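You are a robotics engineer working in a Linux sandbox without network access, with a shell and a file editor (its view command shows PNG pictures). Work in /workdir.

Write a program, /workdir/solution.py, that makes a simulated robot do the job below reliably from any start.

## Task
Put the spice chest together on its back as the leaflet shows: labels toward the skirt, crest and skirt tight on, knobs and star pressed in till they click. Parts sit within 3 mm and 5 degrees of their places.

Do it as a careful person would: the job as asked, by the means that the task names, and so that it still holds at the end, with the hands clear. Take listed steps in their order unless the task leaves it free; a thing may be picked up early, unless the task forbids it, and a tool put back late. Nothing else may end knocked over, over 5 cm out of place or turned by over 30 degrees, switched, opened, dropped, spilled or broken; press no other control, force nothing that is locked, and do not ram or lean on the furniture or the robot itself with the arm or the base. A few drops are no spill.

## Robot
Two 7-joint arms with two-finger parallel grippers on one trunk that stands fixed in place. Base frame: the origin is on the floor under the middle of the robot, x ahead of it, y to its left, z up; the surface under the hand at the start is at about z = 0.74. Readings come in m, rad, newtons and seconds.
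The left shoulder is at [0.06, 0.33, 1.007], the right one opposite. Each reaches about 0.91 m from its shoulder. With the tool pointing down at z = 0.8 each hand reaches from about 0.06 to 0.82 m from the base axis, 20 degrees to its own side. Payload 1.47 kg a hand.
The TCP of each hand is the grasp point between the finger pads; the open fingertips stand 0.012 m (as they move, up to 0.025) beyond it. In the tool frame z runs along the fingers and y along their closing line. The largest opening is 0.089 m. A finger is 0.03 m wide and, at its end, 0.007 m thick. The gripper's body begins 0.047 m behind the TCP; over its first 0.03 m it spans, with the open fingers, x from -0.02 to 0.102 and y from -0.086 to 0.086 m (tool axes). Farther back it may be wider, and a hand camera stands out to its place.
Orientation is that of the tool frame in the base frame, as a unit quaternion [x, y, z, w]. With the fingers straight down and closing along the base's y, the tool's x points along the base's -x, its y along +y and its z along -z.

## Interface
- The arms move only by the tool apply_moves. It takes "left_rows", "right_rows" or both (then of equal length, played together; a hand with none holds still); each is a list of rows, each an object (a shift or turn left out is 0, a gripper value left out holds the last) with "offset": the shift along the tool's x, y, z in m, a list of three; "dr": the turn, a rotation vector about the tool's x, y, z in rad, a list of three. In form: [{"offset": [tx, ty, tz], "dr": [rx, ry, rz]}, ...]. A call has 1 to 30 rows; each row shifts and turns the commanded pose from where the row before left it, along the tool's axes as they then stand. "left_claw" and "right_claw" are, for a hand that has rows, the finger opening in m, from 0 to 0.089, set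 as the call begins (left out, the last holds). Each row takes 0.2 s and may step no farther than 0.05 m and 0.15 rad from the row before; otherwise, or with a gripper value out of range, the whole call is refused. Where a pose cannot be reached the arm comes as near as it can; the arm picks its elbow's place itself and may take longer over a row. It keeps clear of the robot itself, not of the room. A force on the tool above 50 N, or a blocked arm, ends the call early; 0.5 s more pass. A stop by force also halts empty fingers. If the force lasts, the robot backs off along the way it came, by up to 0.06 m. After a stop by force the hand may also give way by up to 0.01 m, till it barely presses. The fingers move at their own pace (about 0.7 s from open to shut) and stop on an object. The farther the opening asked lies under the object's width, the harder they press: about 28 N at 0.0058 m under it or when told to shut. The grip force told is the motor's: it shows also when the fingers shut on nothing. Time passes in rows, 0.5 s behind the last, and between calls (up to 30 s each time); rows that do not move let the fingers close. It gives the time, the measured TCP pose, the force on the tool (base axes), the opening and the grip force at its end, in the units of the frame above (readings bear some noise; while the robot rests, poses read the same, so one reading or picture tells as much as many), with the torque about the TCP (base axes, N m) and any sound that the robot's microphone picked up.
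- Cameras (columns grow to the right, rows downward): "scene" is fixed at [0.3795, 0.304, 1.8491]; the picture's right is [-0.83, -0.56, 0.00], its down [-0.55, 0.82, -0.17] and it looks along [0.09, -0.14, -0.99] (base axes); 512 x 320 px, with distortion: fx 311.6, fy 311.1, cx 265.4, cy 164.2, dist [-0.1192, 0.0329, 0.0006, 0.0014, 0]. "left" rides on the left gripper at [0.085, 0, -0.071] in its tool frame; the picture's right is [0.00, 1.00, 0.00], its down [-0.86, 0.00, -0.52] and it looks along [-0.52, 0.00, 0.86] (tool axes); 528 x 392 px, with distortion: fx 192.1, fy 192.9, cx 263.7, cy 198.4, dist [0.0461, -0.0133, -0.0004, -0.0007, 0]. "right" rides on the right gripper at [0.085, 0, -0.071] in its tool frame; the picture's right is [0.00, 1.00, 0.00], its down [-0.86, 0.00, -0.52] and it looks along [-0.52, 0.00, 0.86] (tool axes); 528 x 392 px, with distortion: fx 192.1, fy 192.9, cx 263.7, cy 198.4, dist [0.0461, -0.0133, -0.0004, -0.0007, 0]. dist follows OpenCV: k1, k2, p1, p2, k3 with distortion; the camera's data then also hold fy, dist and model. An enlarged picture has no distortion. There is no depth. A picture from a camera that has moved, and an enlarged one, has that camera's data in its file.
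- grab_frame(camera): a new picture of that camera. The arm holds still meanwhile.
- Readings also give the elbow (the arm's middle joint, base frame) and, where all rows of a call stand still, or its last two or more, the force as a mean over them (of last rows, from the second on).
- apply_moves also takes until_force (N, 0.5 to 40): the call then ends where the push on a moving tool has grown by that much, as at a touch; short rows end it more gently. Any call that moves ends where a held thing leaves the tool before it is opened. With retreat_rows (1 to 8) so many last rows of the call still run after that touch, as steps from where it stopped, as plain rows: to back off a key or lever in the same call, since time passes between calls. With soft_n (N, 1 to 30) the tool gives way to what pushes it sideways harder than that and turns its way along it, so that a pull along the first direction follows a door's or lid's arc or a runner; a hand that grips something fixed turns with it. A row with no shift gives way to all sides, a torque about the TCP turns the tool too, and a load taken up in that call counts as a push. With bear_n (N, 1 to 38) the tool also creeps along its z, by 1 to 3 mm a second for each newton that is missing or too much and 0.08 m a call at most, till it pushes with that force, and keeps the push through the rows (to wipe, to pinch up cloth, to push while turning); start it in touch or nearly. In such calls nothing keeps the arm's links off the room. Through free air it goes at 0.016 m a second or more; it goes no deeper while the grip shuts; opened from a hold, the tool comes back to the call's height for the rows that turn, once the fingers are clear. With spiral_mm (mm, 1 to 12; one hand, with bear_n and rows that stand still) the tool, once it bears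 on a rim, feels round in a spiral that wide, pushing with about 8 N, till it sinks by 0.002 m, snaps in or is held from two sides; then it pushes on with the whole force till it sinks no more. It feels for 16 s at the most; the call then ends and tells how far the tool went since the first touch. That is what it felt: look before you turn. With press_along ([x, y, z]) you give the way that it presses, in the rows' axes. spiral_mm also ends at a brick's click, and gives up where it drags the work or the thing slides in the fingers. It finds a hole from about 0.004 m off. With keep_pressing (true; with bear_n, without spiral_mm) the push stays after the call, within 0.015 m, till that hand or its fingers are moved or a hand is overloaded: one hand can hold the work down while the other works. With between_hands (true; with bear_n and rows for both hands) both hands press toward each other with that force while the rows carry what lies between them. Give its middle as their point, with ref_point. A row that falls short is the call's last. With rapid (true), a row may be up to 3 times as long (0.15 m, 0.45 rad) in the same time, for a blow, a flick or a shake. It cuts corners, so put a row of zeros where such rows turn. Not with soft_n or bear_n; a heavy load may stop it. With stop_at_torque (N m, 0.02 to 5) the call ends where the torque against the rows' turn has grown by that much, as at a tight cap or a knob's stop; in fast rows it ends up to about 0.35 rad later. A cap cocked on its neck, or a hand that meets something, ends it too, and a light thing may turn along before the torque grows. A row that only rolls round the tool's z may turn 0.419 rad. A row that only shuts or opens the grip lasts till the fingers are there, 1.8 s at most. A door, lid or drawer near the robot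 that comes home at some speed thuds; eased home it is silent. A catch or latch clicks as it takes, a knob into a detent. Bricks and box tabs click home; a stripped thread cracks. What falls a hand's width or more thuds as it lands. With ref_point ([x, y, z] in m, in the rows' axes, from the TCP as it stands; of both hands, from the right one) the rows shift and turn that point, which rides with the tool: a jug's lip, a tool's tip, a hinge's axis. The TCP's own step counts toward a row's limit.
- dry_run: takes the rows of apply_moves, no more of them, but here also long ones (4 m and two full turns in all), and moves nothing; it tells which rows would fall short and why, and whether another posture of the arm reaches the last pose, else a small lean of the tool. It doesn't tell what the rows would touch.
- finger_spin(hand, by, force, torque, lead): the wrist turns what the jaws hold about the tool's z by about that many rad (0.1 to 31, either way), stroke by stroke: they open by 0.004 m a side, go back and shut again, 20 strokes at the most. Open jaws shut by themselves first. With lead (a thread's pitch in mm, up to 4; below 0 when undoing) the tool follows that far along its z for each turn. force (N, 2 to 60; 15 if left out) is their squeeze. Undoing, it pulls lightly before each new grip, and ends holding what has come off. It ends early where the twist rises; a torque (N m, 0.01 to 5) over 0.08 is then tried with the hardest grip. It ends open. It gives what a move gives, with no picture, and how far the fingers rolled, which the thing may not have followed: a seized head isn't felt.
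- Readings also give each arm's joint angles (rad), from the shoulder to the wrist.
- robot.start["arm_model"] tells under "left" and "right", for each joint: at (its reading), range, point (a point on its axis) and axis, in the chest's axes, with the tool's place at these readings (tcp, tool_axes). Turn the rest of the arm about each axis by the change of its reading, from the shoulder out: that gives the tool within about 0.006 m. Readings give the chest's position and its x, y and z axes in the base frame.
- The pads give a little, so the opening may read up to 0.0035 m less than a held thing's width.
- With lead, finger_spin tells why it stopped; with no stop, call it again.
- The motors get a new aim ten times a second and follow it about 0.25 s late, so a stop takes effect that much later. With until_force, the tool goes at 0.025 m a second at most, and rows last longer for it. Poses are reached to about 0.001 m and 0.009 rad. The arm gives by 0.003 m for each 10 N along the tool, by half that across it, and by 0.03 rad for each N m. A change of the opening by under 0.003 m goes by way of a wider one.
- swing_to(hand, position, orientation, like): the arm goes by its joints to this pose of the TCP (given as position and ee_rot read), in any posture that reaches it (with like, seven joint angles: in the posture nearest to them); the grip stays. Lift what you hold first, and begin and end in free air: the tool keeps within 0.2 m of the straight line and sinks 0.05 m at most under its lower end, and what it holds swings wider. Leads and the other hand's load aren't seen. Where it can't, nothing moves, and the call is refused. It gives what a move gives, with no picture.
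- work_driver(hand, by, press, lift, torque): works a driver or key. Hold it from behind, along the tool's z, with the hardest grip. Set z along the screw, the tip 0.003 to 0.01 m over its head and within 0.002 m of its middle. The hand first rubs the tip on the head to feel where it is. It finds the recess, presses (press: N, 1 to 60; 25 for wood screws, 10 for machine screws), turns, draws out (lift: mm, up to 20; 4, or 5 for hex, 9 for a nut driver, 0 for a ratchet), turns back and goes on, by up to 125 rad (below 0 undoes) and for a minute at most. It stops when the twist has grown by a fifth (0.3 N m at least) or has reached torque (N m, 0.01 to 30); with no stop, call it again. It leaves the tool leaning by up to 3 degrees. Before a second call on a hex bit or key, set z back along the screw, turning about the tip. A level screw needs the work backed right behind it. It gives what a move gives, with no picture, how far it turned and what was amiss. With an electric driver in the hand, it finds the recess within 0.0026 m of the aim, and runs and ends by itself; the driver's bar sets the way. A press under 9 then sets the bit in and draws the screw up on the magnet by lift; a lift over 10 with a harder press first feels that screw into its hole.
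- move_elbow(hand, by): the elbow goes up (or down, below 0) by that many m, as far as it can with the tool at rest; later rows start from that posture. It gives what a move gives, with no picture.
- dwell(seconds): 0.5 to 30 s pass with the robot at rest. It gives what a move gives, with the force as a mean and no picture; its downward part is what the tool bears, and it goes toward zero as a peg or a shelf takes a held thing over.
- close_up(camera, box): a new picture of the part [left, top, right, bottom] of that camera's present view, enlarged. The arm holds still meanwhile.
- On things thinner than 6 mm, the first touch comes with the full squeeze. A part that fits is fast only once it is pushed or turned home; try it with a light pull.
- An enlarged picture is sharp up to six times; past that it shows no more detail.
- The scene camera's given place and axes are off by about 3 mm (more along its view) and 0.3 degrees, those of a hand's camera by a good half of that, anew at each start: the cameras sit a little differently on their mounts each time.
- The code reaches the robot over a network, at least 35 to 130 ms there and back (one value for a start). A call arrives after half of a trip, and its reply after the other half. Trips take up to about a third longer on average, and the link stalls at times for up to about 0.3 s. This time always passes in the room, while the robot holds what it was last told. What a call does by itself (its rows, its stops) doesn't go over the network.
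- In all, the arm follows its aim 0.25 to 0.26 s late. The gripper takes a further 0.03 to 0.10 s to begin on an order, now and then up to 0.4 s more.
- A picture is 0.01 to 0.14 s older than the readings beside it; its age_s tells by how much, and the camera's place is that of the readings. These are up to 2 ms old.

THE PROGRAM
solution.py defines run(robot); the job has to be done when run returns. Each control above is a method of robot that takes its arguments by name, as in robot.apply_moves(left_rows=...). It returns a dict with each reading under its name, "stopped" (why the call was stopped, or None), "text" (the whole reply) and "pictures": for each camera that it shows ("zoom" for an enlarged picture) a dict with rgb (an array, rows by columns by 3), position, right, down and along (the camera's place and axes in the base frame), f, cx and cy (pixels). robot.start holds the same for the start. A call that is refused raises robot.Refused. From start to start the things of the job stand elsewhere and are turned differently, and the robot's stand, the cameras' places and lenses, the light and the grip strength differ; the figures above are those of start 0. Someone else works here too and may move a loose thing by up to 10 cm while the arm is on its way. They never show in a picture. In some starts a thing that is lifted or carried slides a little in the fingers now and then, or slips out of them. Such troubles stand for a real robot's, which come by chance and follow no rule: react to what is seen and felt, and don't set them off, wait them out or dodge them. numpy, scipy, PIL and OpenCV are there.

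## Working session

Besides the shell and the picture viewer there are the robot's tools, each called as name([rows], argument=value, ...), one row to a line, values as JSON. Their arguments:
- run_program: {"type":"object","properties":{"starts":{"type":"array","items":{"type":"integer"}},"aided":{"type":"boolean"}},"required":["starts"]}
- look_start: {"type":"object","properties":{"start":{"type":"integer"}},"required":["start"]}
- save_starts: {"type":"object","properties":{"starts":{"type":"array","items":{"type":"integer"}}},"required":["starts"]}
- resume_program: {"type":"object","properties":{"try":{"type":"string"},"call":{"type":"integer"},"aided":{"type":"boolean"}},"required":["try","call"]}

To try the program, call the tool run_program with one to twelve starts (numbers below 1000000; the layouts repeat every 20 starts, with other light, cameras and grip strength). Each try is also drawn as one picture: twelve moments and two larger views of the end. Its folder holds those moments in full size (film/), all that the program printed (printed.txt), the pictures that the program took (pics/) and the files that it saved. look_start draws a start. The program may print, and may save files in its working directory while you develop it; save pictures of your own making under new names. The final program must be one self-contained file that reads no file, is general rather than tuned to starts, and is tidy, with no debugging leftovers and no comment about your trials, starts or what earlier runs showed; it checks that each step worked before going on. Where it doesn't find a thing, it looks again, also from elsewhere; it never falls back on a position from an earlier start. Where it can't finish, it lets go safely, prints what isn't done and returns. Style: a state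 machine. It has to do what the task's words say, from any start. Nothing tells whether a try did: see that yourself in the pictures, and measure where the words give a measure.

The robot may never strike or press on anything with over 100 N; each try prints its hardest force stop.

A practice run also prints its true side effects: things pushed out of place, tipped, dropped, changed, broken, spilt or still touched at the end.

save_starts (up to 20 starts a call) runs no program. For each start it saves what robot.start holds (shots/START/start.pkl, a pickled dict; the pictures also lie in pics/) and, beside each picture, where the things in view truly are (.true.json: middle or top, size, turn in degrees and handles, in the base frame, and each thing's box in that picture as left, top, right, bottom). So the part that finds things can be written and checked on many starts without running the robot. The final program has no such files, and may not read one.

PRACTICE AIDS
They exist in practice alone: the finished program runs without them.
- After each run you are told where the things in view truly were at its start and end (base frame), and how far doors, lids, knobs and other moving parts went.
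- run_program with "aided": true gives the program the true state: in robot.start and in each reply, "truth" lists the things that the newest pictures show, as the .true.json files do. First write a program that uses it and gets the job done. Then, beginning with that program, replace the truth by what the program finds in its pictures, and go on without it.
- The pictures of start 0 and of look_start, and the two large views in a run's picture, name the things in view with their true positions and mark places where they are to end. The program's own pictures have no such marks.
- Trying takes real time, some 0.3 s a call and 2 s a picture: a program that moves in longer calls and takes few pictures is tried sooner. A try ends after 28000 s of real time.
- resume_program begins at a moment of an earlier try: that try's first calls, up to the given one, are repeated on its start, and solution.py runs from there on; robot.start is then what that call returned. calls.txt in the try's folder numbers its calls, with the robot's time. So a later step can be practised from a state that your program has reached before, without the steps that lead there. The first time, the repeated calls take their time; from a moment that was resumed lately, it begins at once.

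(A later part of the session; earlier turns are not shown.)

```bash
cd /workdir && cat src/00_head.py src/10_geometry.py src/20_kinematics.py src/30_shapes.py
```

```text
"""Assembles the spice chest on its back, in the order of the leaflet.

The program is a state machine (class Job). It surveys the table with the hand cameras, fits a
model of every part to the pictures, and then places one part after the other. Each step looks
again before it grips and before it lets go, and is checked before the next one begins.

Units are metres, radians and newtons. A pose is a 4 x 4 matrix in the robot's base frame.
"""
import itertools
from dataclasses import dataclass, field

import cv2
import numpy as np
from scipy import ndimage
from scipy.optimize import least_squares, linear_sum_assignment
from scipy.spatial import ConvexHull
from scipy.spatial.transform import Rotation

MM = 0.001
DEG = np.pi / 180
TABLE = 0.74
X, Y, Z = np.eye(3)


# ---------------------------------------------------------------------------------------------
# Geometry
# ---------------------------------------------------------------------------------------------

def pose(position=(0, 0, 0), rotation=np.eye(3)):
    """Pose or poses from positions (..., 3) and rotation matrices (..., 3, 3)."""
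    position, rotation = np.asarray(position, float), np.asarray(rotation, float)
    result = np.zeros(np.broadcast_shapes(position.shape[:-1], rotation.shape[:-2]) + (4, 4))
    result[..., :3, :3], result[..., :3, 3], result[..., 3, 3] = rotation, position, 1
    return result


def shift(x=0.0, y=0.0, z=0.0):
    return pose(np.stack(np.broadcast_arrays(x, y, z), -1))


def turn(axis, angle):
    """Pose or poses that turn about a unit axis through the origin."""
    angle = np.asarray(angle, float)[..., None, None]
    cross = np.cross(np.eye(3), axis)
    return pose(rotation=np.eye(3) + np.sin(angle) * cross + (1 - np.cos(angle)) * cross @ cross)


def twist(vector):
    """Pose or poses from six numbers: a shift and a rotation vector."""
    vector = np.asarray(vector, float)
    rotation = Rotation.from_rotvec(vector[..., 3:].reshape(-1, 3)).as_matrix()
    return pose(vector[..., :3], rotation.reshape(vector.shape[:-1] + (3, 3)))


def untwist(frame):
    vector = Rotation.from_matrix(frame[..., :3, :3].reshape(-1, 3, 3)).as_rotvec()
    return np.concatenate([frame[..., :3, 3], vector.reshape(frame.shape[:-2] + (3,))], -1)


def inverse(frame):
    back = np.swapaxes(frame[..., :3, :3], -1, -2)
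    return pose(-(back @ frame[..., :3, 3:])[..., 0], back)


def rotate(frame, vectors):
    return vectors @ np.swapaxes(frame[..., :3, :3], -1, -2)


def place(frame, points):
    """Points (n, 3) of a frame, or of many frames, in the frame's parent."""
    return rotate(frame, points) + frame[..., None, :3, 3]


def product(*stacks):
    """All products of one pose from each stack, as one stack."""
    result = np.eye(4)[None]
    for stack in stacks:
        result = (result[:, None] @ np.reshape(stack, (1, -1, 4, 4))).reshape(-1, 4, 4)
    return result


def norm(vectors):
    return np.linalg.norm(vectors, axis=-1)


def unit(vectors):
    return vectors / np.maximum(norm(vectors), 1e-12)[..., None]


def wrap(angle):
    return (angle + np.pi) % (2 * np.pi) - np.pi


def round_the_clock(count):
    return turn(Z, np.arange(count) * 2 * np.pi / count)


def raised(frame, height):
    return shift(z=height) @ frame


def apart(a, b):
    """Distance and angle between poses."""
    trace = np.einsum('...ij,...ij->...', a[..., :3, :3], b[..., :3, :3])
    return norm(a[..., :3, 3] - b[..., :3, 3]), np.arccos(np.clip((trace - 1) / 2, -1, 1))


def lean(frame):
    """Angle between a frame's z axis and the vertical."""
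    return np.arccos(np.clip(frame[..., 2, 2], -1, 1))


DOWN = turn(X, np.pi)


# ---------------------------------------------------------------------------------------------
# Kinematics
# ---------------------------------------------------------------------------------------------

class Chain:
    """Forward and inverse kinematics of one arm, for stacks of postures or poses."""

    JOINT_MARGIN = 0.15
    WRIST_REACH = 0.638

    def __init__(self, start, side):
        model = start['arm_model'][side]
        chest = pose(start['chest position'], np.transpose(start['chest axes']))
        self.at = np.array(model['at'])
        self.limits = np.array(model['range']).T
        self.points = place(chest, np.array(model['point']))
        self.axes = unit(rotate(chest, np.array(model['axis'])))
        axes = Rotation.from_matrix(np.transpose(model['tool_axes'])).as_matrix()
        self.tool = chest @ pose(model['tcp'], axes)
        self.shoulder = self.points[0]
        self.sense = np.sign(self.axes[0, 2])

    def forward(self, joints):
        """Tool poses, and the points and axes of all joints."""
        frame, points, axes = np.eye(4), [], []
        for i, (point, axis) in enumerate(zip(self.points, self.axes)):
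            frame = frame @ pose(point) @ turn(axis, joints[..., i] - self.at[i]) @ pose(-point)
            points.append(frame[..., :3, :3] @ point + frame[..., :3, 3])
            axes.append(frame[..., :3, :3] @ axis)
        return frame @ self.tool, np.stack(points, -2), np.stack(axes, -2)

    def stretch(self, tools):
        """Rough distance from the shoulder to the wrist, as a share of what the arm can span."""
        along = tools[..., :3, 2]
        flange = tools[..., :3, 3] - 0.247 * along - self.shoulder
        forearm = unit(flange) - 0.35 * Z
        outward = unit(forearm - np.sum(forearm * along, -1, keepdims=True) * along)
        return norm(flange - 0.076 * outward) / self.WRIST_REACH

    def solve(self, tools):
        """Postures with the elbow up for a stack of tool poses, and which of them are good."""
        offset = tools[:, :3, 3] - self.shoulder
        azimuth = np.arctan2(offset[:, 1], offset[:, 0])
        side = tools[:, :3, 1]
        yaw = np.arctan2(side[:, 0], -side[:, 1])
        outward = np.sum(tools[:, :2, 2] * unit(offset[:, :2]), -1)
        joints = np.zeros((len(tools), 7))
        joints[:, 0] = self.sense * azimuth
        joints[:, 3] = 1.2
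        joints[:, 5] = 1.2 - 1.5 * np.arcsin(np.clip(outward, -1, 1))
        joints[:, 6] = -self.sense * wrap(yaw - azimuth)
        upright = np.array([0, 0, 0.5, 0, 0.15, 0, 0])
        for step in range(22):
            tool, points, axes = self.forward(joints)
            spin = untwist(tools @ inverse(tool))[:, 3:]
            error = np.concatenate([tools[:, :3, 3] - tool[:, :3, 3], 0.3 * spin], -1)
            rows = np.concatenate([np.cross(axes, tool[:, None, :3, 3] - points), 0.3 * axes], -1)
            columns = np.swapaxes(rows, 1, 2)
            pull = -upright * joints * (step < 16)
            wanted = error[..., None] - columns @ pull[..., None]
            change = pull + (rows @ np.linalg.solve(columns @ rows + 1e-4 * np.eye(6), wanted))[..., 0]
            joints += change / np.maximum(1, np.abs(change).max(-1, keepdims=True) / 0.4)
        joints[:, 6] = wrap(joints[:, 6])
        inside = (joints > self.limits[0] + self.JOINT_MARGIN) & (joints < self.limits[1] - self.JOINT_MARGIN)
        span = norm(points[:, 4] - self.shoulder)
        good = (inside.all(-1) & (norm(error) < 0.5 * MM) & (span < self.WRIST_REACH) & (span > 0.19)
                & (np.abs(joints[:, 2]) < 0.9) & (np.abs(joints[:, 4]) < 1.9))
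        return joints, good


# ---------------------------------------------------------------------------------------------
# Shapes: everything is a union of convex solids, written down in millimetres
# ---------------------------------------------------------------------------------------------

class Solid:
    """The convex hull of some points. A decal is only a mark on another solid's surface."""

    def __init__(self, points, colour, decal=False):
        self.hull = ConvexHull(np.asarray(points, float) * MM)
        self.planes = np.unique(self.hull.equations.round(6), axis=0)
        self.colour, self.decal = colour, decal

    def contains(self, points):
        return (points @ self.planes[:, :3].T + self.planes[:, 3] < 1e-6).all(-1)

    def edges(self, spacing):
        """Rows of point, tangent and the normals of the two faces that meet there."""
        hull, rows = self.hull, []
        for face, neighbours in enumerate(hull.neighbors):
            for corner, other in enumerate(neighbours):
                first, second = hull.equations[[face, other], :3]
                if face < other and first @ second < 0.9999:
                    a, b = hull.points[np.delete(hull.simplices[face], corner)]
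                    count = int(norm(b - a) / spacing + 0.7)
                    rows += [[a + (b - a) * (i + 0.5) / count, unit(b - a), first, second] for i in range(count)]
        return np.reshape(rows, (-1, 4, 3))

    def faces(self, area, random):
        """Rows of point and normal, each for that much of the surface."""
        corners = self.hull.points[self.hull.simplices]
        sizes = norm(np.cross(corners[:, 1] - corners[:, 0], corners[:, 2] - corners[:, 0])) / 2
        face = np.searchsorted(np.cumsum(sizes), np.arange(area / 2, sizes.sum(), area))
        points = np.einsum('nk,nkj->nj', random.dirichlet(np.ones(3), len(face)), corners[face])
        return np.stack([points, self.hull.equations[face, :3]], 1)


def box(x, y, z, colour, decal=False):
    """A box from three ranges; a single number stands for the range from minus to plus that."""
    ranges = [(-r, r) if np.isscalar(r) else r for r in (x, y, z)]
    return Solid(list(itertools.product(*ranges)), colour, decal)


def prism(outline, z, colour):
    return Solid([(x, y, height) for x, y in outline for height in z], colour)


def lathe(profile, colour, centre=(0, 0, 0), axes=(X, Y, Z), sides=20, decal=False):
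    """A solid of revolution from (radius, height) pairs."""
    angles = np.arange(sides) * 2 * np.pi / sides
    points = [(r * np.cos(a), r * np.sin(a), height) for r, height in profile for a in angles]
    return Solid(np.array(points) @ np.array(axes) + centre, colour, decal)


def hole(x, y, z, radius):
    return lathe([(radius, 0), (radius, 0.2)], 'any', (x, y, z), sides=10, decal=True)


class Body:
    """A union of solids that rays can be cast at."""

    def __init__(self, solids):
        bulk = [solid for solid in solids if not solid.decal]
        self.planes = np.concatenate([solid.planes for solid in bulk]).astype(np.float32)
        self.first_plane = np.cumsum([0] + [len(solid.planes) for solid in bulk[:-1]])
        self.tints = np.array([COLOUR[solid.colour] for solid in bulk])
        points = np.concatenate([solid.hull.points for solid in bulk])
        self.corners = points[ConvexHull(points).vertices]
        self.middle = (points.min(0) + points.max(0)) / 2
        self.radius = norm(points - self.middle).max()

    def pierce(self, origins, directions, margin=0.0):
        """Where each ray enters each solid (grown by the margin); infinite where it misses."""
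        normals = self.planes[:, :3].T
        height = np.float32(origins) @ normals + (self.planes[:, 3] - np.float32(margin))
        rate = np.float32(directions) @ normals
        rate = np.where(np.abs(rate) < 1e-7, np.float32(1e-7), rate)
        at = -height / rate
        enter = np.maximum.reduceat(np.where(rate < 0, at, -np.inf), self.first_plane, -1)
        leave = np.minimum.reduceat(np.where(rate > 0, at, np.inf), self.first_plane, -1)
        return np.where((enter < leave) & (leave > 0), enter, np.inf)

    def shows(self, points, eye):
        """Which points of its surface the body doesn't hide from the eye."""
        return np.isinf(self.pierce(points, eye - points, -0.15 * MM)).all(-1)


class Shape(Body):
    """A body with the samples that it is recognised by. Its first solid has its main colour."""

    def __init__(self, solids, spacing):
        super().__init__(solids)
        self.colour = solids[0].colour
        random = np.random.default_rng(0)
        area = sum(solid.hull.area for solid in solids) / 500
        edges, faces = [], []
        for solid in solids:
            others = [other for other in solids if other is not solid]

            def in_the_open(points):
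                return ~np.any([other.contains(points) for other in others] + [np.zeros(len(points), bool)], 0)

            rows = solid.edges(spacing * MM)
            point, _, first, second = np.swapaxes(rows, 0, 1)
            edges.append(rows[in_the_open(point + 0.1 * MM * (first - 0.3 * second))
                              & in_the_open(point + 0.1 * MM * (second - 0.3 * first))])
            rows = solid.faces(area, random)
            faces.append(rows[in_the_open(rows[:, 0] + 0.1 * MM * rows[:, 1])])
        tints = [COLOUR[solid.colour] for solid in solids]
        self.edges, self.edge_tints = np.concatenate(edges), np.repeat(tints, [len(rows) for rows in edges])
        self.faces, self.face_tints = np.concatenate(faces), np.repeat(tints, [len(rows) for rows in faces])
        self.sharp = np.sum(self.edges[:, 2] * self.edges[:, 3], -1) < 0.9
        self.heart = self.faces[self.face_tints == COLOUR[self.colour], 0].mean(0)


# Colours as (log brightness, log red over green, log blue over green), less those of the table
# top: mean and spread.
PALETTE = {
    'table': ((-0.15, 0.00, 0.00), (0.35, 0.045, 0.045)),
    'dark': ((-0.95, 0.19, -0.11), (0.30, 0.060, 0.060)),
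    'wood': ((-0.10, 0.40, -0.44), (0.35, 0.060, 0.090)),
    'red': ((-0.50, 1.00, -0.19), (0.30, 0.150, 0.100)),
    'yellow': ((-0.15, 0.44, -0.97), (0.30, 0.070, 0.150)),
    'green': ((-0.27, -0.04, -0.36), (0.30, 0.060, 0.070)),
    'blue': ((-0.42, -0.11, 0.32), (0.30, 0.080, 0.080)),
    'cream': ((0.25, 0.22, -0.24), (0.30, 0.050, 0.060)),
    'brown': ((-0.48, 0.47, -0.35), (0.25, 0.060, 0.060)),
    'paper': ((0.40, 0.15, -0.07), (0.30, 0.050, 0.050)),
}
COLOUR = {name: index for index, name in enumerate([*PALETTE, 'any'])}

CASE_TOP = 62 * MM
CASE_FLOOR = 6 * MM
CASE_SIDE, CASE_INSIDE = 65 * MM, 50 * MM
GROOVE = 31.7 * MM
CELL_X, CELL_Y = 63.4 * MM, 26.5 * MM
DRAWER_HEIGHT = 68 * MM
BOARD_THICKNESS = 16 * MM
PEG = 8 * MM


def case_shape():
    solids = [box(102.5, 65, (0, 6), 'dark')]
    for s in (-1, 1):
        solids += [box(102.5, (53 * s, 65 * s), (6, 62), 'dark'), box((94.8 * s, 102.5 * s), 53, (6, 62), 'dark')]
        solids += [box(x, (50 * s, 53 * s), (6, 61.7), 'dark') for x in ((-94.8, -35.1), 28.3, (35.1, 94.8))]
        solids += [box((91.8 * s, 94.8 * s), y, (6, 61.7), 'dark') for y in ((-50, -3.4), (3.4, 50))]
    return Shape(solids, 6)


def long_divider_shape():
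    teeth = [box(x, 3, (28, 56), 'wood') for x in ((-94, -35.3), 28.1, (35.3, 94))]
    return Shape([box(94, 3, (0, 28), 'wood')] + teeth, 4)


def short_divider_shape():
    return Shape([box(52.6, 3, (28, 56), 'wood')] + [box(x, 3, (0, 28), 'wood') for x in ((-52.6, -3.6), (3.6, 52.6))], 3)


CREST_OUTLINE = [(0, 55.5), (5, 55), (10, 53.7), (20, 49), (40, 35), (50, 29), (60, 25), (68, 24), (80, 26.3),
                 (102.5, 31.2)]
SKIRT_OUTLINE = [(0, 32.7), (5, 31.3), (15, 24.5), (20, 22), (27, 21), (40, 22.3), (60, 26.5), (80, 32), (92, 34.3),
                 (102.5, 35)]


def board_shape(profile, marks=()):
    """A crest or skirt from one half of its outline; the origin is mid the edge with the dowels."""
    outline = [(-x, y) for x, y in profile[:0:-1]] + profile
    strips = [prism([(a[0], 0), (b[0], 0), b, a], (0, 16), 'dark') for a, b in zip(outline, outline[1:])]
    dowels = [lathe([(3.1, 0), (3.1, 8.5), (2, 10)], 'wood', (x, 0, 8), (X, Z, -Y), sides=12) for x in (-64, 64)]
    return Shape(strips + dowels + list(marks), 4)


def drawer_shape(colour):
    """A drawer on its back, with the label toward its -y."""
    tray = [(s * (27.9 - inset), y, z) for s in (-1, 1) for inset, z in ((2.2, 0), (0, 4.5), (0, 56))
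            for y in (-22.7 + inset, 20.7 - inset)]
    rails = [box((24 * s, 27.9 * s), (20.7, 22.7), (12, 56), 'wood') for s in (-1, 1)]
    marks = [box(20, (-22.2, -11.2), (68, 68.2), 'cream', decal=True), hole(0, 4, 68, 5)]
    return Shape([box(30, 25, (56, 68), colour), Solid(tray, 'wood')] + rails + marks, 3)


def peg_solid():
    return lathe([(2.3, 0), (3.4, 1.5), (3.4, 8)], 'wood', sides=12)


def knob_shape():
    head = lathe([(5.5, 12.5), (9.7, 16), (9.7, 24.5), (6, 28)], 'dark')
    return Shape([head, lathe([(6.75, 8), (5.5, 12.5)], 'dark'), peg_solid()], 1.5)


def star_shape():
    outline = [(r * np.sin(a), r * np.cos(a)) for r, a in zip([21, 9.5] * 5, np.arange(10) * 36 * DEG)]
    points = [prism([outline[i - 1], outline[i], outline[i + 1]], (8, 20), 'cream') for i in range(0, 10, 2)]
    return Shape([prism(outline[1::2], (8, 20), 'cream')] + points + [peg_solid()], 1.8)


RACK_SLOTS = (44, 0, -44)


def rack_shape(filled):
    """The dividers' rack, with the long divider in its first slot if it is filled."""
    solids = [box(40, 58, (0, 8), 'wood')]
    for slot, half in zip(RACK_SLOTS, (94, 52.6, 52.6)):
        solids += [box(40, (slot + 3.5 * s, slot + 11 * s), (8, 22), 'wood') for s in (-1, 1)]
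        solids += [box(half, (slot - 3, slot + 3), (8, 64), 'wood')] * filled
    return Shape(solids, 6)


STAND_HOLES = [(0, 75)] + [(x, y) for y in (8, -40, -88) for x in (25, -25)]
STAND_TOP = 18 * MM


def stand_shape():
    return Shape([box(42, 110, (0, 18), 'wood')] + [hole(x, y, 18, 4) for x, y in STAND_HOLES], 4)


def leaflet_shape():
    """The leaflet leans back from its foot, toward its +x."""
    return Shape([Solid([(x, y, z) for y in (-210, 210) for x, z in ((0, 0), (136, 278), (150, 0))], 'paper')], 15)


def fingertip(width):
    """How far the fingertips stand beyond the TCP at that opening."""
    return np.sqrt(0.056 ** 2 - (width / 2 - 0.009) ** 2) - 0.031


def finger_solids(width):
    pad, tip = width / 2 / MM, fingertip(width) / MM
    solids = []
    for s in (-1, 1):
        knuckle = [(x, s * y, z) for x in (-11, 11) for y in (pad, pad + 17) for z in (tip - 55, tip - 40)]
        link = [(x, s * y, z) for x in (-14, 14) for y, z in ((50 + 0.82 * pad, tip - 63), (50 + 0.82 * pad, tip - 75), (30, -70))]
        solids += [box(15, (s * pad, s * (pad + 7)), (tip - 40, tip), 'any'),
                   box(7.5, (s * pad, s * (pad + 13)), (tip - 45, tip - 10), 'any'), Solid(knuckle + link, 'any')]
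    return solids


def palm_solids():
    return [box(21, 50, (-75, -47), 'any'), box(34, 52, (-150, -75), 'any'), box((68, 103), 18, (-90, -53), 'any'),
            box((30, 100), 20, (-150, -90), 'any'), lathe([(45, -150), (48, -290)], 'any', sides=8)]


class Hand(Body):
    """The gripper with its camera at one opening, and points on it for checking clearances."""

    known = {}

    def __init__(self, width):
        fingers, palm = finger_solids(width), palm_solids()
        super().__init__(fingers + palm)
        self.finger_points = self.wire(fingers, 6 * MM)
        self.palm_points = self.wire(palm, 18 * MM)

    @staticmethod
    def wire(solids, spacing):
        return np.concatenate([np.r_[solid.edges(spacing)[:, 0], solid.hull.points] for solid in solids])

    @classmethod
    def at(cls, width):
        key = round(width / MM)
        if key not in cls.known:
            cls.known[key] = cls(key * MM)
        return cls.known[key]
```

```bash
cd /workdir && cat src/40_vision.py src/45_calibration.py
```

```text
# ---------------------------------------------------------------------------------------------
# Vision
# ---------------------------------------------------------------------------------------------

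TONE_LOW, TONE_STEP, TONE_BINS = np.array([-2.2, -0.5, -1.5]), np.array([0.1, 0.03, 0.035]), (32, 62, 62)


def colour_table():
    """For each bin of tones: how well it agrees with each colour of the palette, from -1 to 1."""
    tones = TONE_LOW + (np.indices(TONE_BINS).reshape(3, -1).T + 0.5) * TONE_STEP
    distance = np.stack([norm((tones - mean) / spread) for mean, spread in PALETTE.values()], -1)
    nearest = np.minimum(distance.min(-1, keepdims=True), 3.5)
    agreement = np.clip(1 - (distance - nearest) / 1.2, -1, 1)
    return np.c_[agreement, np.zeros(len(tones))].astype(np.float32)


AGREEMENT = colour_table()


def tones_of(rgb):
    mix = np.array([[1 / 3, 1 / 3, 1 / 3], [1, -1, 0], [0, -1, 1]], np.float32)
    return cv2.transform(np.log(rgb.astype(np.float32) + 6), mix)


def sample(image, pixels):
    """Interpolated values of an image at pixels (n, m, 2)."""
    return cv2.remap(image, np.float32(pixels), None, cv2.INTER_LINEAR, borderMode=cv2.BORDER_REPLICATE)


@dataclass
class Lens:
    """What is learnt about a camera: how it really sits on its mount, and how it sees the table top."""
    error: np.ndarray = field(default_factory=lambda: np.eye(4))
    table: np.ndarray = field(default_factory=lambda: np.array([4.7, -0.17, 0.09]))


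class View:
    """One picture with its camera, and the robot's own bodies as they stood at the time."""

    COARSE = 4

    def __init__(self, picture, lens, robot_bodies):
        self.rgb, self.lens, self.robot_bodies = picture['rgb'], lens, robot_bodies
        axes = np.c_[picture['right'], picture['down'], picture['along']]
        self.given = pose(picture['position'], Rotation.from_matrix(axes).as_matrix())
        self.focal = np.array([picture['f'], picture.get('fy', picture['f'])])
        self.centre = np.array([picture['cx'], picture['cy']])
        self.distortion = np.array(picture.get('dist', np.zeros(5)), float)
        self.size = np.array(self.rgb.shape[1::-1])
        self.cache = {}

    @property
    def frame(self):
        return self.given @ self.lens.error

    def remember(self, key, make):
        if key not in self.cache:
            self.cache[key] = make()
        return self.cache[key]

    def project(self, points):
        """Pixels of points, and which of them lie in the picture."""
        frame = self.frame
        local = (points - frame[:3, 3]) @ frame[:3, :3]
        depth = np.maximum(local[..., 2], 1e-3)
        x, y = np.clip(local[..., 0] / depth, -1.6, 1.6), np.clip(local[..., 1] / depth, -1.6, 1.6)
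        if self.distortion.any():
            k1, k2, p1, p2, k3 = self.distortion
            r = x * x + y * y
            gain = 1 + r * (k1 + r * (k2 + r * k3)) + 2 * (p1 * y + p2 * x)
            x, y = x * gain + p2 * r, y * gain + p1 * r
        u, v = x * self.focal[0] + self.centre[0], y * self.focal[1] + self.centre[1]
        inside = (local[..., 2] > 0.02) & (u > 1) & (v > 1) & (u < self.size[0] - 2) & (v < self.size[1] - 2)
        return np.stack([u, v], -1), inside

    def local_rays(self, pixels):
        matrix = np.array([[self.focal[0], 0, self.centre[0]], [0, self.focal[1], self.centre[1]], [0, 0, 1]])
        flat = cv2.undistortPoints(np.reshape(pixels, (-1, 1, 2)).astype(float), matrix, self.distortion)
        return unit(np.c_[flat[:, 0], np.ones(len(flat))]).reshape(np.shape(pixels)[:-1] + (3,))

    def grain(self, point):
        """The size of a pixel at that point."""
        return abs((point - self.frame[:3, 3]) @ self.frame[:3, 2]) / self.focal[0]

    def tones(self):
        return cv2.GaussianBlur(tones_of(self.rgb), (0, 0), 0.7)

    def table_tones(self, expected, tolerance):
        """The tones of those pixels that probably show the table top."""
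        tones = tones_of(self.rgb[:self.size[1] * 3 // 4:5, ::5]).reshape(-1, 3)
        return tones[(np.abs(tones - expected) < (0.9, tolerance, tolerance)).all(-1)]

    def bins(self):
        """Each pixel's row in the table of colours."""
        def make():
            table = self.table_tones(self.lens.table, 0.06)
            level = np.percentile(table[:, 0], 60) if len(table) > 400 else self.lens.table[0]
            reference = np.r_[np.clip(level, self.lens.table[0] - 0.2, self.lens.table[0] + 0.4), self.lens.table[1:]]
            index = ((self.tones() - np.float32(reference + TONE_LOW)) / np.float32(TONE_STEP)).astype(np.int32)
            return np.ravel_multi_index(np.moveaxis(index, -1, 0), TONE_BINS, mode='clip').astype(np.int32)
        return self.remember('bins', make)

    def layer(self, body, frame):
        """A coarse rendering of one body: its window in the picture, distances and colours."""
        def make():
            grid = np.stack(np.meshgrid(*[np.arange(0, n, self.COARSE) + 1.5 for n in self.size]), -1)
            rays = self.remember('rays', lambda: np.float32(self.local_rays(grid)))
            eye = inverse(frame) @ self.frame
            towards = (body.middle - eye[:3, 3]) @ eye[:3, :3]
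            cone = np.sqrt(1 - (body.radius / norm(towards)) ** 2) if norm(towards) > body.radius else -1
            cells = np.flatnonzero(rays @ unit(towards) > cone)
            hits = body.pierce(eye[:3, 3], rotate(eye, rays.reshape(-1, 3)[cells]))
            hits[hits < 0] = np.inf
            met = np.isfinite(hits).any(-1)
            return cells[met], hits[met].min(-1), body.tints[hits[met].argmin(-1)]
        return self.remember((body, frame.tobytes()), make)

    def backdrop(self, others):
        """Coarse pictures of the distance to, and the colour of, the robot and other known things."""
        shape = tuple(-(-self.size[::-1] // self.COARSE))
        distance, tint = np.full(shape, 9.0, np.float32), np.full(shape, -1)
        for body, frame in self.robot_bodies + others:
            cells, near, colours = self.layer(body, frame)
            front = near < distance.flat[cells]
            distance.flat[cells[front]], tint.flat[cells[front]] = near[front], colours[front]
        return cv2.erode(distance, np.ones((3, 3), np.uint8)), tint


class Sight:
    """A view as it is used to find one thing among known others."""

    def __init__(self, view, others):
        self.view, self.eye = view, view.frame[:3, 3]
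        self.distance, self.tint = view.backdrop(others)

    def lookup(self, points):
        """For points: pixel rows and columns, whether they can be seen, and the colour known behind."""
        pixels, inside = self.view.project(points)
        column, row = np.moveaxis(np.where(inside[..., None], pixels + 0.5, 0).astype(int), -1, 0)
        cell = row // View.COARSE, column // View.COARSE
        return row, column, inside & (norm(points - self.eye) < self.distance[cell] + 4 * MM), self.tint[cell]

    def agreement(self, points, tints):
        """How well the colours at points agree with those given, and where that says anything."""
        row, column, seen, behind = self.lookup(points)
        telling = seen & (behind != tints)
        return AGREEMENT[self.view.bins()[row, column], tints] * telling, telling

    def coverage(self, shape, poses):
        """For each pose, roughly: the agreeing less the disagreeing share of the surface."""
        eyes = place(inverse(poses), self.eye[None])
        faces, tints = shape.faces[::3], shape.face_tints[::3]
        facing = np.maximum(np.sum(unit(eyes - shape.middle) * faces[:, 1], -1), 0)
        return np.average(self.agreement(place(poses, faces[:, 0]), tints)[0], -1, facing + 1e-6)

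    def visible_edges(self, shape, frame):
        """The edge samples that the shape doesn't hide itself, and which of all are on an outline."""
        eye = place(inverse(frame), self.eye[None])[0]
        point, tangent, first, second = np.swapaxes(shape.edges, 0, 1)
        outline = np.sum((eye - point) * first, -1) * np.sum((eye - point) * second, -1) < 0
        chosen = np.flatnonzero((outline | shape.sharp) & (norm(np.cross(unit(eye - point), tangent)) > 0.3))
        return chosen[shape.shows(point[chosen], eye)], outline

    def probes(self, shape, frame):
        """Points of the shape that should show a colour (weight over 0) and points round it that should not."""
        eye = place(inverse(frame), self.eye[None])[0]
        facing = np.sum(unit(eye - shape.faces[:, 0]) * shape.faces[:, 1], -1)
        faces = np.flatnonzero(facing > 0.1)
        faces = faces[shape.shows(shape.faces[faces, 0], eye)]
        edges, outline = self.visible_edges(shape, frame)
        edges = edges[outline[edges]][::2]
        point, tangent, first, second = np.swapaxes(shape.edges[edges], 0, 1)
        out = unit(np.cross(point - eye, tangent))
        out *= np.sign(np.sum(out * (first + second), -1, keepdims=True)) * (1.2 * MM + 0.02 * shape.radius)
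        rim = np.isinf(shape.pierce(eye, point + out - eye)).all(-1)
        band = np.full(rim.sum(), 0.5 / max(rim.sum(), 1))
        return (np.concatenate([shape.faces[faces, 0], (point - out)[rim], (point + out)[rim]]),
                np.concatenate([shape.face_tints[faces], shape.edge_tints[edges][rim], shape.edge_tints[edges][rim]]),
                np.concatenate([facing[faces] / facing[faces].sum(), band, -band]))

    def colour_match(self, shape, frame):
        """The agreeing less the disagreeing share of the visible surface, and the share that tells anything."""
        points, tints, weights = self.probes(shape, frame)
        agreement, telling = self.agreement(place(frame, points), tints)
        return agreement @ np.maximum(weights, 0) / 1.5, telling @ np.maximum(weights, 0) / 1.5

    def edge_profiles(self, shape, frame, reach):
        """The visible edge points, the way across each, and the picture's edges along that way."""
        chosen, outline = self.visible_edges(shape, frame)
        point, tangent = shape.edges[:, 0], shape.edges[:, 1]
        world = place(frame, point)
        chosen = chosen[self.lookup(world[chosen])[2]]
        if len(chosen) < 6:
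            return None
        world, tangent = world[chosen], rotate(frame, tangent[chosen])
        across = unit(np.cross(world - self.eye, tangent))
        grain = max(self.view.grain(world.mean(0)), reach / 14)
        offsets = np.linspace(-1, 1, 41) * (reach + 2 * grain)
        line = world[:, None] + offsets[:, None] * across[:, None]
        tones = self.view.remember('tones', self.view.tones)
        profile = np.mean([sample(tones, self.view.project(line + s * grain * tangent[:, None])[0])
                           for s in (-0.8, 0.8)], 0)
        width = 0.6 * grain / (offsets[1] - offsets[0])
        slope = ndimage.gaussian_filter1d(profile, width, axis=1, order=1, mode='nearest') * 3.5 * width
        step = norm(slope * (1, 1.6, 1.6))
        peak = (step >= ndimage.maximum_filter1d(step, 3, axis=1)) & (np.abs(offsets) < offsets[-1] - grain)
        strength = peak * step ** 2 / (step ** 2 + 0.07 ** 2)
        rise, bend = np.gradient(step, axis=1), np.diff(step, 2, axis=1, prepend=0, append=0)
        fine = np.clip(-rise / np.minimum(bend, -1e-6), -0.5, 0.5) * (offsets[1] - offsets[0])
        return point[chosen], world, across, offsets + fine, strength, outline[chosen], np.full(len(chosen), grain)


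@dataclass
class Fit:
    """A pose, with the share of the outline found in the pictures and the agreement of the colours."""
    frame: np.ndarray
    outline: float = 0.0
    colour: float = 0.0

    @property
    def merit(self):
        return self.outline + 0.4 * self.colour


def about(centre, axes, change):
    """The motion that shifts and turns by the change, in these axes and about this centre."""
    pivot = pose(centre, axes)
    return pivot @ twist(change) @ inverse(pivot)


def fit_edges(shape, frame, sights, axes, slack, reaches=(4 * MM, 1.5 * MM)):
    """Moves a pose, by about the slack (six numbers in those axes), till the shape's edges lie on the pictures'."""
    start, change, outline_found = frame, np.zeros(6), 0.0
    centre = place(start, shape.middle[None])[0]
    for reach in reaches:
        profiles = [found for found in (sight.edge_profiles(shape, frame, reach) for sight in sights) if found]
        if not profiles:
            return Fit(start)
        point, origin, across, offsets, strength, outline, grain = map(np.concatenate, zip(*profiles))
        finest = np.maximum(0.3 * MM, 0.55 * grain)
        for share in (0.7, 0.5, 0.35, 0.25, 0.15, 0.1, 0.1):
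            world = place(frame, point)
            miss = offsets - np.sum((world - origin) * across, -1, keepdims=True)
            spread = np.maximum(share * reach, finest)
            pull = strength * np.exp(-0.5 * (miss / spread[:, None]) ** 2)
            mass = pull.sum(-1) + 1e-9
            weight = mass / (mass + 0.3) * np.where(outline, 1, 0.5) / (3 * finest) ** 2
            rows = np.c_[across @ axes, np.cross(world - centre, across) @ axes]
            normal = rows.T @ (weight[:, None] * rows) + np.diag(slack ** -2.0)
            change += np.linalg.solve(normal, rows.T @ (weight * np.sum(pull * miss, -1) / mass) - change / slack ** 2)
            frame = about(centre, axes, change) @ start
        found = np.max(strength * np.exp(-0.5 * (miss / (1.6 * finest[:, None])) ** 2), -1)
        outline_found = np.average(found, weights=np.where(outline, 1, 0.3))
    agreeing, telling = np.sum([sight.colour_match(shape, frame) for sight in sights], 0)
    return Fit(frame, outline_found, agreeing / (telling + 0.05))


def distinct(shape, poses, scores, count, spacing):
    """The best of the poses, leaving out those that bring the shape near to where a better one has it."""
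    marks = place(poses, shape.middle + shape.radius * np.array([X, Y, Z, -X]) * 0.7)
    chosen, scores = [], scores.copy()
    while len(chosen) < count and np.isfinite(scores.max()):
        chosen.append(scores.argmax())
        scores[norm(marks - marks[chosen[-1]]).max(-1) < spacing] = -np.inf
    return poses[chosen]


def match_colours(shape, poses, sights, axes, free, step, count):
    """Climbs from the best of the poses, along three free motions, to where the colours agree most."""
    moves = np.zeros((27, 6))
    moves[:, free] = list(itertools.product((0, -1, 1), repeat=3))
    moves[:, 3:] /= shape.radius
    steps = step * 0.65 ** np.arange(max(2, np.log(0.9 * MM / step) / np.log(0.65)))
    rough = np.sum([sight.coverage(shape, poses) for sight in sights], 0)
    peaks, heights = [], []
    for frame in distinct(shape, poses, rough, 2 * count, 1.5 * step):
        for i, size in enumerate(steps):
            if i % 3 == 0:
                probes = [sight.probes(shape, frame) for sight in sights]
            tried = about(place(frame, shape.middle[None])[0], axes, moves * size) @ frame
            scores = np.sum([sight.agreement(place(tried, points), tints)[0] @ weights
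                             for sight, (points, tints, weights) in zip(sights, probes)], 0)
            frame = tried[scores.argmax()]
        peaks.append(frame)
        heights.append(scores.max())
    return distinct(shape, np.array(peaks), np.array(heights), count, 3 * MM)


def learn_table_colour(lens, views):
    for tolerance in (0.15, 0.08, 0.05):
        tones = np.concatenate([view.table_tones(lens.table, tolerance) for view in views])
        if len(tones) > 1000:
            lens.table = np.median(tones, 0)


def table_matches(views):
    """Marks on the table top found in two views each: rows of the two views' numbers and the two pixels."""
    half, search = 13, 15
    middle = np.mean([view.frame[:2, 3] for view in views], 0)
    steps = np.arange(-380, 380) * MM
    plane = np.stack(np.broadcast_arrays(middle[0] + steps, middle[1] + steps[:, None], TABLE), -1)
    photos, masks = [], []
    for view in views:
        pixels = view.project(plane)[0]
        light = sample(view.tones()[..., 0], pixels)
        photos.append(cv2.GaussianBlur(light, (0, 0), 1.0) - cv2.GaussianBlur(light, (0, 0), 4.0))
        steep = norm(plane[..., :2] - view.frame[:2, 3]) < 1.3 * (view.frame[2, 3] - TABLE)
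        bare = np.uint8((Sight(view, []).agreement(plane, COLOUR['table'])[0] > 0) & steep)
        bare = cv2.morphologyEx(bare, cv2.MORPH_CLOSE, np.ones((9, 9), np.uint8))
        bare[:half + search], bare[-half - search:], bare[:, :half + search], bare[:, -half - search:] = 0, 0, 0, 0
        masks.append(cv2.erode(bare, np.ones((2 * half + 7,) * 2, np.uint8)))
    matches = []
    for a, b in itertools.permutations(range(len(views)), 2):
        marks = cv2.goodFeaturesToTrack(photos[a], 40, 0.03, 14, mask=masks[a] & masks[b], blockSize=9)
        for u, v in [] if marks is None else marks[:, 0].astype(int):
            reach = half + search
            likeness = cv2.matchTemplate(photos[b][v - reach:v + reach + 1, u - reach:u + reach + 1],
                                         photos[a][v - half:v + half + 1, u - half:u + half + 1], cv2.TM_CCOEFF_NORMED)
            row, column = np.unravel_index(likeness.argmax(), likeness.shape)
            if likeness.max() < 0.7 or not (0 < row < 2 * search and 0 < column < 2 * search):
                continue
            lines = likeness[row, column - 1:column + 2], likeness[row - 1:row + 2, column]
            fine = [(low - high) / (2 * (low - 2 * top + high) - 1e-9) for low, top, high in lines]
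            moved = plane[v, u] + np.r_[np.array([column, row]) - search + fine, 0] * MM
            matches.append([a, b, *views[a].project(plane[v, u])[0], *views[b].project(moved)[0]])
    return np.reshape(matches, (-1, 6))


def calibrate(lens, views):
    """Finds how a hand camera sits on its mount, so that its views agree about the table top. Tells if they do."""
    learn_table_colour(lens, views)
    matches = table_matches(views)
    if len(matches) < 30:
        return False
    given = np.array([view.given for view in views])[matches[:, :2].astype(int)]
    rays = np.array([[views[int(a)].local_rays(pixels[:2]), views[int(b)].local_rays(pixels[2:])]
                     for a, b, *pixels in matches])

    def disagreement(error):
        frames = given @ twist(error * MM)
        way = np.einsum('...ij,...j->...i', frames[..., :3, :3], rays)
        spots = frames[..., :2, 3] + way[..., :2] * (TABLE - frames[..., 2, 3:]) / way[..., 2:]
        return np.r_[(spots[:, 0] - spots[:, 1]).ravel() / MM, 0.05 * error]

    error = np.zeros(6)
    for scale in (2.0, 0.35):
        result = least_squares(disagreement, error, loss='cauchy', f_scale=scale)
        error = result.x
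    lens.error = twist(error * MM)
    for view in views:
        view.cache.clear()
    return np.median(np.abs(result.fun)) < 0.5
```

```bash
cd /workdir && cat src/50_arm.py dev/build.py dev/dbg.py dev/tail.py dev/e4.py dev/vt.py dev/mont.py dev/shots.py
```

```text
# ---------------------------------------------------------------------------------------------
# The robot
# ---------------------------------------------------------------------------------------------

class Setback(Exception):
    """A step didn't go as it should; the state machine takes stock and tries again."""


class Arm:
    """One arm: its latest readings and its plain moves."""

    WIDEST = 0.089
    ROW_TIME = 0.2

    def __init__(self, rig, side, start):
        self.rig, self.side = rig, side
        self.chain = Chain(start, side)
        self.lens = Lens()
        self.mounts = []
        self.held = None
        self.hold = np.eye(4)
        self.read(start)

    def read(self, reply):
        side = self.side
        self.tool = pose(reply[side + '_position'], Rotation.from_quat(reply[side + '_ee_rot']).as_matrix())
        self.joints = np.array(reply[side + '_joint angles'])
        self.width = reply[side + '_grip_width']
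        self.force = np.array(reply[side + '_ft_force'])
        self.torque = np.array(reply[side + '_torque'])

    def rows(self, target, speed, turning=0.6):
        step = untwist(inverse(self.tool) @ target)
        count = max(1, int(np.ceil(max(norm(step[:3]) / speed, norm(step[3:]) / turning) / self.ROW_TIME)))
        turned = Rotation.from_rotvec(np.outer(np.arange(count) / count, step[3:]))
        return [{'offset': offset.tolist(), 'dr': (step[3:] / count).tolist()}
                for offset in turned.inv().apply(step[:3] / count)]

    def play(self, rows, claw=None, **options):
        if claw is not None:
            options[self.side + '_claw'] = float(np.clip(claw, 0, self.WIDEST))
        for first in range(0, len(rows), 30):
            reply = self.rig.call('apply_moves', **{self.side + '_rows': rows[first:first + 30]}, **options)
            if reply['stopped']:
                break
        return reply

    def glide(self, target, speed=0.15, claw=None):
        """Goes straight through free air."""
        reply = self.play(self.rows(target, speed), claw)
        if reply['stopped']:
            raise Setback(f'the {self.side} arm was stopped: {reply["stopped"]}')

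    def feel(self, target, force, speed=0.025):
        """Goes straight and slowly till it meets that force. Tells whether it was stopped."""
        return bool(self.play(self.rows(target, speed), until_force=force)['stopped'])

    def grip(self, width):
        self.play([{'offset': [0, 0, 0]}], claw=width)

    def swing(self, target, joints):
        """Goes by the joints. Tells whether the robot took the order."""
        orientation = Rotation.from_matrix(target[:3, :3]).as_quat()
        try:
            reply = self.rig.call('swing_to', hand=self.side, position=target[:3, 3].tolist(),
                                  orientation=orientation.tolist(), like=joints.tolist())
        except self.rig.robot.Refused:
            return False
        if reply['stopped']:
            raise Setback(f'the {self.side} arm was stopped: {reply["stopped"]}')
        return True

    def view(self, picture):
        """A view from a picture of this hand's camera, whose place tells the tool's pose more finely."""
        view = View(picture, self.lens, [])
        if len(self.mounts) < 30:
            self.mounts.append(inverse(self.tool) @ view.given)
        mount = self.mounts[0] @ twist(untwist(inverse(self.mounts[0]) @ np.array(self.mounts)).mean(0))
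        self.tool = view.given @ inverse(mount)
        view.robot_bodies = [(Hand.at(arm.width), arm.tool) for arm in self.rig.arms]
        self.mount = mount
        return view

    def look(self, points=None):
        """A new view; enlarged round the points, if that is worth while."""
        if points is not None:
            whole = View(self.rig.start['pictures'][self.side], self.lens, [])
            whole.given = self.tool @ self.mount
            pixels, inside = whole.project(points)
            if inside.any():
                pixels = np.clip(pixels, 0, whole.size)
                half = max(np.max((np.ptp(pixels, axis=0) / 2 + 8) / whole.size), 0.13) * whole.size
                if half[0] < 0.42 * whole.size[0]:
                    middle = np.clip((pixels.min(0) + pixels.max(0)) / 2, half, whole.size - half)
                    corners = np.r_[middle - half, middle + half].round().astype(int).tolist()
                    return self.view(self.rig.robot.close_up(camera=self.side, box=corners)['pictures']['zoom'])
        return self.view(self.rig.robot.grab_frame(camera=self.side)['pictures'][self.side])


class Rig:
    """The robot with its two arms."""

    def __init__(self, robot):
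        self.robot, self.start = robot, robot.start
        self.arms = self.left, self.right = [Arm(self, side, robot.start) for side in ('left', 'right')]

    def call(self, control, **arguments):
        reply = getattr(self.robot, control)(**arguments)
        for arm in self.arms:
            arm.read(reply)
        return reply

    def other(self, arm):
        return self.right if arm is self.left else self.left
"""build.py [extra files...]: concatenates src/*.py (and dev extras) into solution.py; lib() imports them"""
import glob,sys,types
def text(extra=()):
    return ''.join(open(f).read() for f in sorted(glob.glob('/workdir/src/*.py')))+''.join('\n'+open('/workdir/dev/'+f).read() for f in extra)
if __name__=='__main__':
    open('/workdir/solution.py','w').write(text(sys.argv[1:])); open('/workdir/dev/lib.py','w').write(text())
# ---- development instrumentation (not part of the final program)
import pickle as _pk, time as _tm
_LOG=open('log.txt','w'); _T0=_tm.time(); _N=[0,0.0,0]
def log(*a): print(f'[{_N[1]:6.1f} c{_N[2]}]',*[np.round(x*1.0,2).tolist() if isinstance(x,(np.ndarray,float,np.floating)) else x for x in a],file=_LOG,flush=True)
_call=Rig.call
def _logged(self,control,**k):
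    r=_call(self,control,**k); _N[1]=r['time']; _N[2]+=1
    extra=[l for l in r['text'].split('\n') if l.strip() and not l.startswith(('time','left_','right_','chest','left joints','right joints'))]
    if r['stopped'] or extra:
        h='left' if 'left_rows' in k or k.get('hand')=='left' else 'right'
        log('   reply',control,r['stopped'],[e[:150] for e in extra if not r['stopped'] or r['stopped'] not in e],'F',r[h+'_ft_force'],'T',r[h+'_torque'],'w',r[h+'_grip_width'])
    return r
Rig.call=_logged
_view=Arm.view
def _saved(self,picture):
    v=_view(self,picture); _N[0]+=1; _N[2]+=1; v.id=_N[0]
    d=dict(picture); d['rgb']=cv2.imencode('.png',picture['rgb'])[1]; d['cam']=self.side; d['lens']=(self.lens.error,self.lens.table)
    d['state']={a.side+k:x for a in self.rig.arms for k,x in (('_grip_width',a.width),('_position',a.tool[:3,3]),('_ee_rot',Rotation.from_matrix(a.tool[:3,:3]).as_quat()))}
    _pk.dump(d,open(f'v{_N[0]:03d}.pkl','wb')); return v
Arm.view=_saved
_run=run
def run(robot):
    import traceback
    try: _run(robot)
    except Exception: log('CRASH',traceback.format_exc()); print('CRASH, see log')
    log('cpu',_tm.process_time(),'wall',_tm.time()-_T0)
def camera_over(x,y,z,yaw): return shift(x,y,z)@turn(Z,yaw*DEG)@DOWN@shift(-0.085,0,0.07)
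SURVEY={'left':[(.36,.46,1.10,-135),(.55,.22,1.06,-90),(.66,.42,1.04,0),(.54,.50,1.08,80),(.42,.20,1.06,125)],
        'right':[(.36,-.22,1.08,165),(.60,.04,1.06,90),(.70,-.14,1.04,0),(.58,-.38,1.06,-80),(.46,-.10,1.06,-125)]}
def run(robot):
    rig=Rig(robot)
    def go(arm,T):
        q,ok=arm.chain.solve(T[None]); log(arm.side,ok,q[0],arm.swing(T,q[0]))
    for arm in rig.arms:
        V=[]
        for p in SURVEY[arm.side]:
            go(arm,camera_over(*p)); V.append(arm.look())
        t=_tm.time(); ok=calibrate(arm.lens,V); log(ok,untwist(arm.lens.error)*1000,arm.lens.table,_tm.time()-t)
        s=1 if arm.side=='left' else -1
        go(arm,shift(.30,.50*s,1.10)@turn(Z,40*DEG*s)@DOWN)
from lib import *
import pickle,time,glob,cv2
from mont import load,mont
from shots import start,truth,div
HB={}
def hand_body(w):
    k=round(w,3)
    if k not in HB: HB[k]=Body(finger_solids(k)+palm_solids())
    return HB[k]
def views_of(run,ids,lens):
    V=[]
    for i in ids:
        d=load(run,i); s=d['state']; rb=[(hand_body(s[h+'_grip_width']),pose(s[h+'_position'],Rotation.from_quat(s[h+'_ee_rot']).as_matrix())) for h in ('left','right')]
        v=View(d,lens[d['cam']],rb); v.id=i; v.cam=d['cam']; V.append(v)
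    return V
def draw(im,view,shape,frame,others=(),col=(255,0,0),k=1):
    p=Sight(view,list(others)).edge_profiles(shape,frame,.002)
    if p is None: return im
    uv,ins=view.project(p[1])
    for (u,v),o in zip(uv,p[5]): cv2.circle(im,(int((u*k+(k-1)/2)*16),int((v*k+(k-1)/2)*16)),14,col if o else (0,255,255),-1,cv2.LINE_AA,4)
    return im
def big(view,k=1,gamma=0.7):
    im=(255*(view.rgb/255.)**gamma).astype(np.uint8)
    return cv2.resize(im,None,fx=k,fy=k,interpolation=cv2.INTER_CUBIC)
PAINT=np.array([(90,140,190),(20,20,20),(220,160,80),(255,0,0),(255,255,0),(0,200,0),(0,0,255),(255,240,200),(120,60,20),(255,255,255),(255,0,255)],np.uint8)
def classes(view):
    a=AGREEMENT[view.bins()][...,:-1]; c=a.argmax(-1); c[a.max(-1)<0.2]=len(PAINT)-1; return PAINT[c]
def learn(lens,V):
    for h in lens:
        for tol in (0.15,0.08,0.05):
            lens[h].table=np.median(np.concatenate([v.table_tones(lens[h].table,tol) for v in V if v.cam==h]),0)
CREST=[(0,55.5),(5,55),(10,53.7),(20,49),(40,35),(50,29),(60,25),(68,24),(80,26.3),(102.6,31.2)]
SKIRT=[(0,32.7),(5,31.3),(15,24.5),(20,22),(27,21),(40,22.3),(60,26.5),(80,32),(92,34.3),(102.6,35)]
def true_pose(t):
    n=t['name']; T=shift(t['centre'][0],t['centre'][1],TABLE)@turn(Z,t['yaw']*DEG)
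    if 'divider' in n: T=raised(T,.008)
    if 'crest' in n: T=T@shift(y=-.0228)
    if 'skirt' in n: T=T@shift(y=-.0125)
    return T
import sys,pickle,cv2,numpy as np
def load(run,i):
    d=pickle.load(open(f'{run}/v{i:03d}.pkl','rb'))
    if d['rgb'].ndim<3: d['rgb']=cv2.imdecode(d['rgb'],1)
    return d
def mont(ims,cols,out='/tmp/a.png',scale=1.0,gamma=1.0,labels=None):
    H=max(i.shape[0] for i in ims);W=max(i.shape[1] for i in ims);o=[]
    for k,im in enumerate(ims):
        c=np.zeros((H,W,3),np.uint8);c[:im.shape[0],:im.shape[1]]=(255*(im/255.)**gamma).astype(np.uint8)
        c=cv2.resize(c,None,fx=scale,fy=scale,interpolation=cv2.INTER_CUBIC if scale>1 else cv2.INTER_AREA)
        if labels: cv2.putText(c,str(labels[k]),(4,16),0,0.5,(255,255,0),1)
        o.append(c)
    while len(o)%cols:o.append(o[0]*0)
    cv2.imwrite(out,np.vstack([np.hstack(o[i:i+cols]) for i in range(0,len(o),cols)])[:,:,::-1])
if __name__=='__main__':
    run=sys.argv[1];ids=[int(a) for a in sys.argv[2].split(',')]
    mont([load(run,i)['rgb'] for i in ids],int(sys.argv[3]),sys.argv[6] if len(sys.argv)>6 else '/tmp/a.png',float(sys.argv[4]),float(sys.argv[5]),ids)
from vis0 import *
import json
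def start(s):
    d=pickle.load(open(f'/workdir/shots/{s}/start.pkl','rb')); d.update(d.get('pictures',{})); return d
def truth(s):
    th={}
    for c in ['scene','left','right']:
        for t in json.load(open(f'/workdir/shots/{s}/pics/000_{c}.true.json'))['things']: th[(t['name'],tuple(t['centre']))]=t
    return list(th.values())
def div(s):
    c=[t for t in truth(s) if t['name'].startswith('long')][0]['centre']; return np.array([c[0],c[1],0])
def tri(rays):
    A=sum(np.eye(3)-np.outer(d,d)/(d@d) for p,d in rays); b=sum((np.eye(3)-np.outer(d,d)/(d@d))@p for p,d in rays); return np.linalg.solve(A,b)
```

run_program(starts=[14], aided=true)

```text
start 14: the program ran to its end; ended at 33 s after 22 calls; force stops 0; side effects: none; picture: runs/008_start14/film.png
truly, at the start (base frame, m): black spice chest case middle [0.602, 0.191, 0.771], turned 97.0 degrees; long slotted divider middle [0.704, 0.485, 0.776], turned -90.0 degrees; short slotted divider middle [0.616, 0.485, 0.776], turned -90.0 degrees; short slotted divider middle [0.66, 0.485, 0.776], turned -90.0 degrees; red spice drawer middle [0.744, -0.022, 0.774], turned -178.0 degrees; yellow spice drawer middle [0.579, -0.165, 0.774], turned 1.0 degrees; green spice drawer middle [0.858, -0.165, 0.774], turned 162.0 degrees; blue spice drawer middle [0.484, -0.251, 0.774], turned -28.0 degrees; cream spice drawer middle [0.662, -0.196, 0.774], turned -79.0 degrees; brown spice drawer middle [0.551, -0.086, 0.774], turned -177.0 degrees; arched crest board middle [0.528, 0.46, 0.748], turned 106.0 degrees; scalloped skirt board middle [0.419, 0.499, 0.748], turned 88.0 degrees; wooden drawer knob middle [0.36, -0.089, 0.754], turned -54.0 degrees; wooden drawer knob middle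 [0.437, 0.234, 0.754], turned -31.0 degrees; wooden drawer knob middle [0.375, -0.241, 0.754], turned 149.0 degrees; wooden drawer knob middle [0.586, -0.223, 0.754], turned -121.0 degrees
truly, at the end (base frame, m): black spice chest case middle [0.602, 0.191, 0.771], turned 97.0 degrees; long slotted divider middle [0.704, 0.485, 0.776], turned -90.0 degrees; short slotted divider middle [0.616, 0.485, 0.776], turned -90.0 degrees; short slotted divider middle [0.66, 0.485, 0.776], turned -90.0 degrees; red spice drawer middle [0.744, -0.022, 0.774], turned -178.0 degrees; yellow spice drawer middle [0.579, -0.165, 0.774], turned 1.0 degrees; green spice drawer middle [0.858, -0.165, 0.774], turned 162.0 degrees; blue spice drawer middle [0.484, -0.251, 0.774], turned -28.0 degrees; cream spice drawer middle [0.662, -0.196, 0.774], turned -79.0 degrees; brown spice drawer middle [0.551, -0.086, 0.774], turned -177.0 degrees; arched crest board middle [0.528, 0.46, 0.748], turned 106.0 degrees; scalloped skirt board middle [0.419, 0.499, 0.748], turned 88.0 degrees; wooden drawer knob middle [0.36, -0.089, 0.754], turned -54.0 degrees; wooden drawer knob middle [0.437, 0.234, 0.754], turned -31.0 degrees; wooden drawer knob middle [0.375, -0.241, 0.754], turned 149.0 degrees; wooden drawer knob middle [0.586, -0.223, 0.754], turned -121.0 degrees
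```

```bash
cd /workdir && cat runs/008_start14/log.txt && python dev/mont.py runs/008_start14 1,2,3,4,5,6,7,8,9,10 4 0.75 0.8
```

```text
[   2.1 c1] left [1.0] [-0.49, -0.24, 0.0, 2.11, -0.0, 1.27, -2.84] True
[   4.6 c3] left [1.0] [0.05, 0.05, -0.0, 1.91, -0.0, 1.18, -1.52] True
[   7.0 c5] left [1.0] [-0.17, 0.17, 0.0, 1.82, -0.0, 1.15, -0.17] True
[   9.3 c7] left [1.0] [-0.18, -0.01, 0.0, 1.93, -0.0, 1.22, 1.21] True
[  11.8 c9] left [1.0] [0.45, -0.06, 0.0, 2.04, -0.0, 1.16, 2.64] True
[  11.8 c10] True [-0.59, 2.52, 0.01, 0.56, 1.52, -2.72] [4.579999923706055, -0.05999999865889549, 0.009999999776482582] 1.35
[  16.8 c11] left [1.0] [-0.62, -0.61, 0.0, 2.21, 0.0, 1.55, 0.08] True
[  18.6 c12] right [1.0] [0.23, -0.29, 0.0, 2.21, -0.0, 1.22, -2.65] True
[  21.1 c14] right [1.0] [0.49, 0.49, -0.0, 1.32, -0.0, 1.34, -1.09] True
[  23.6 c16] right [1.0] [0.33, 0.4, 0.0, 1.51, 0.0, 1.23, 0.33] True
[  25.8 c18] right [1.0] [0.07, 0.11, -0.0, 1.85, 0.0, 1.19, 1.46] True
[  28.3 c20] right [1.0] [0.59, 0.22, 0.0, 1.7, 0.0, 1.22, 2.77] True
[  28.3 c21] True [0.08, 1.34, 1.55, -1.82, -0.33, 1.49] [4.550000190734863, -0.10999999940395355, 0.029999999329447746] 1.3
[  33.4 c22] right [1.0] [-0.62, -0.61, -0.0, 2.21, 0.0, 1.55, 0.08] True
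[  33.4 c22] cpu 4.04 wall 49.88
```

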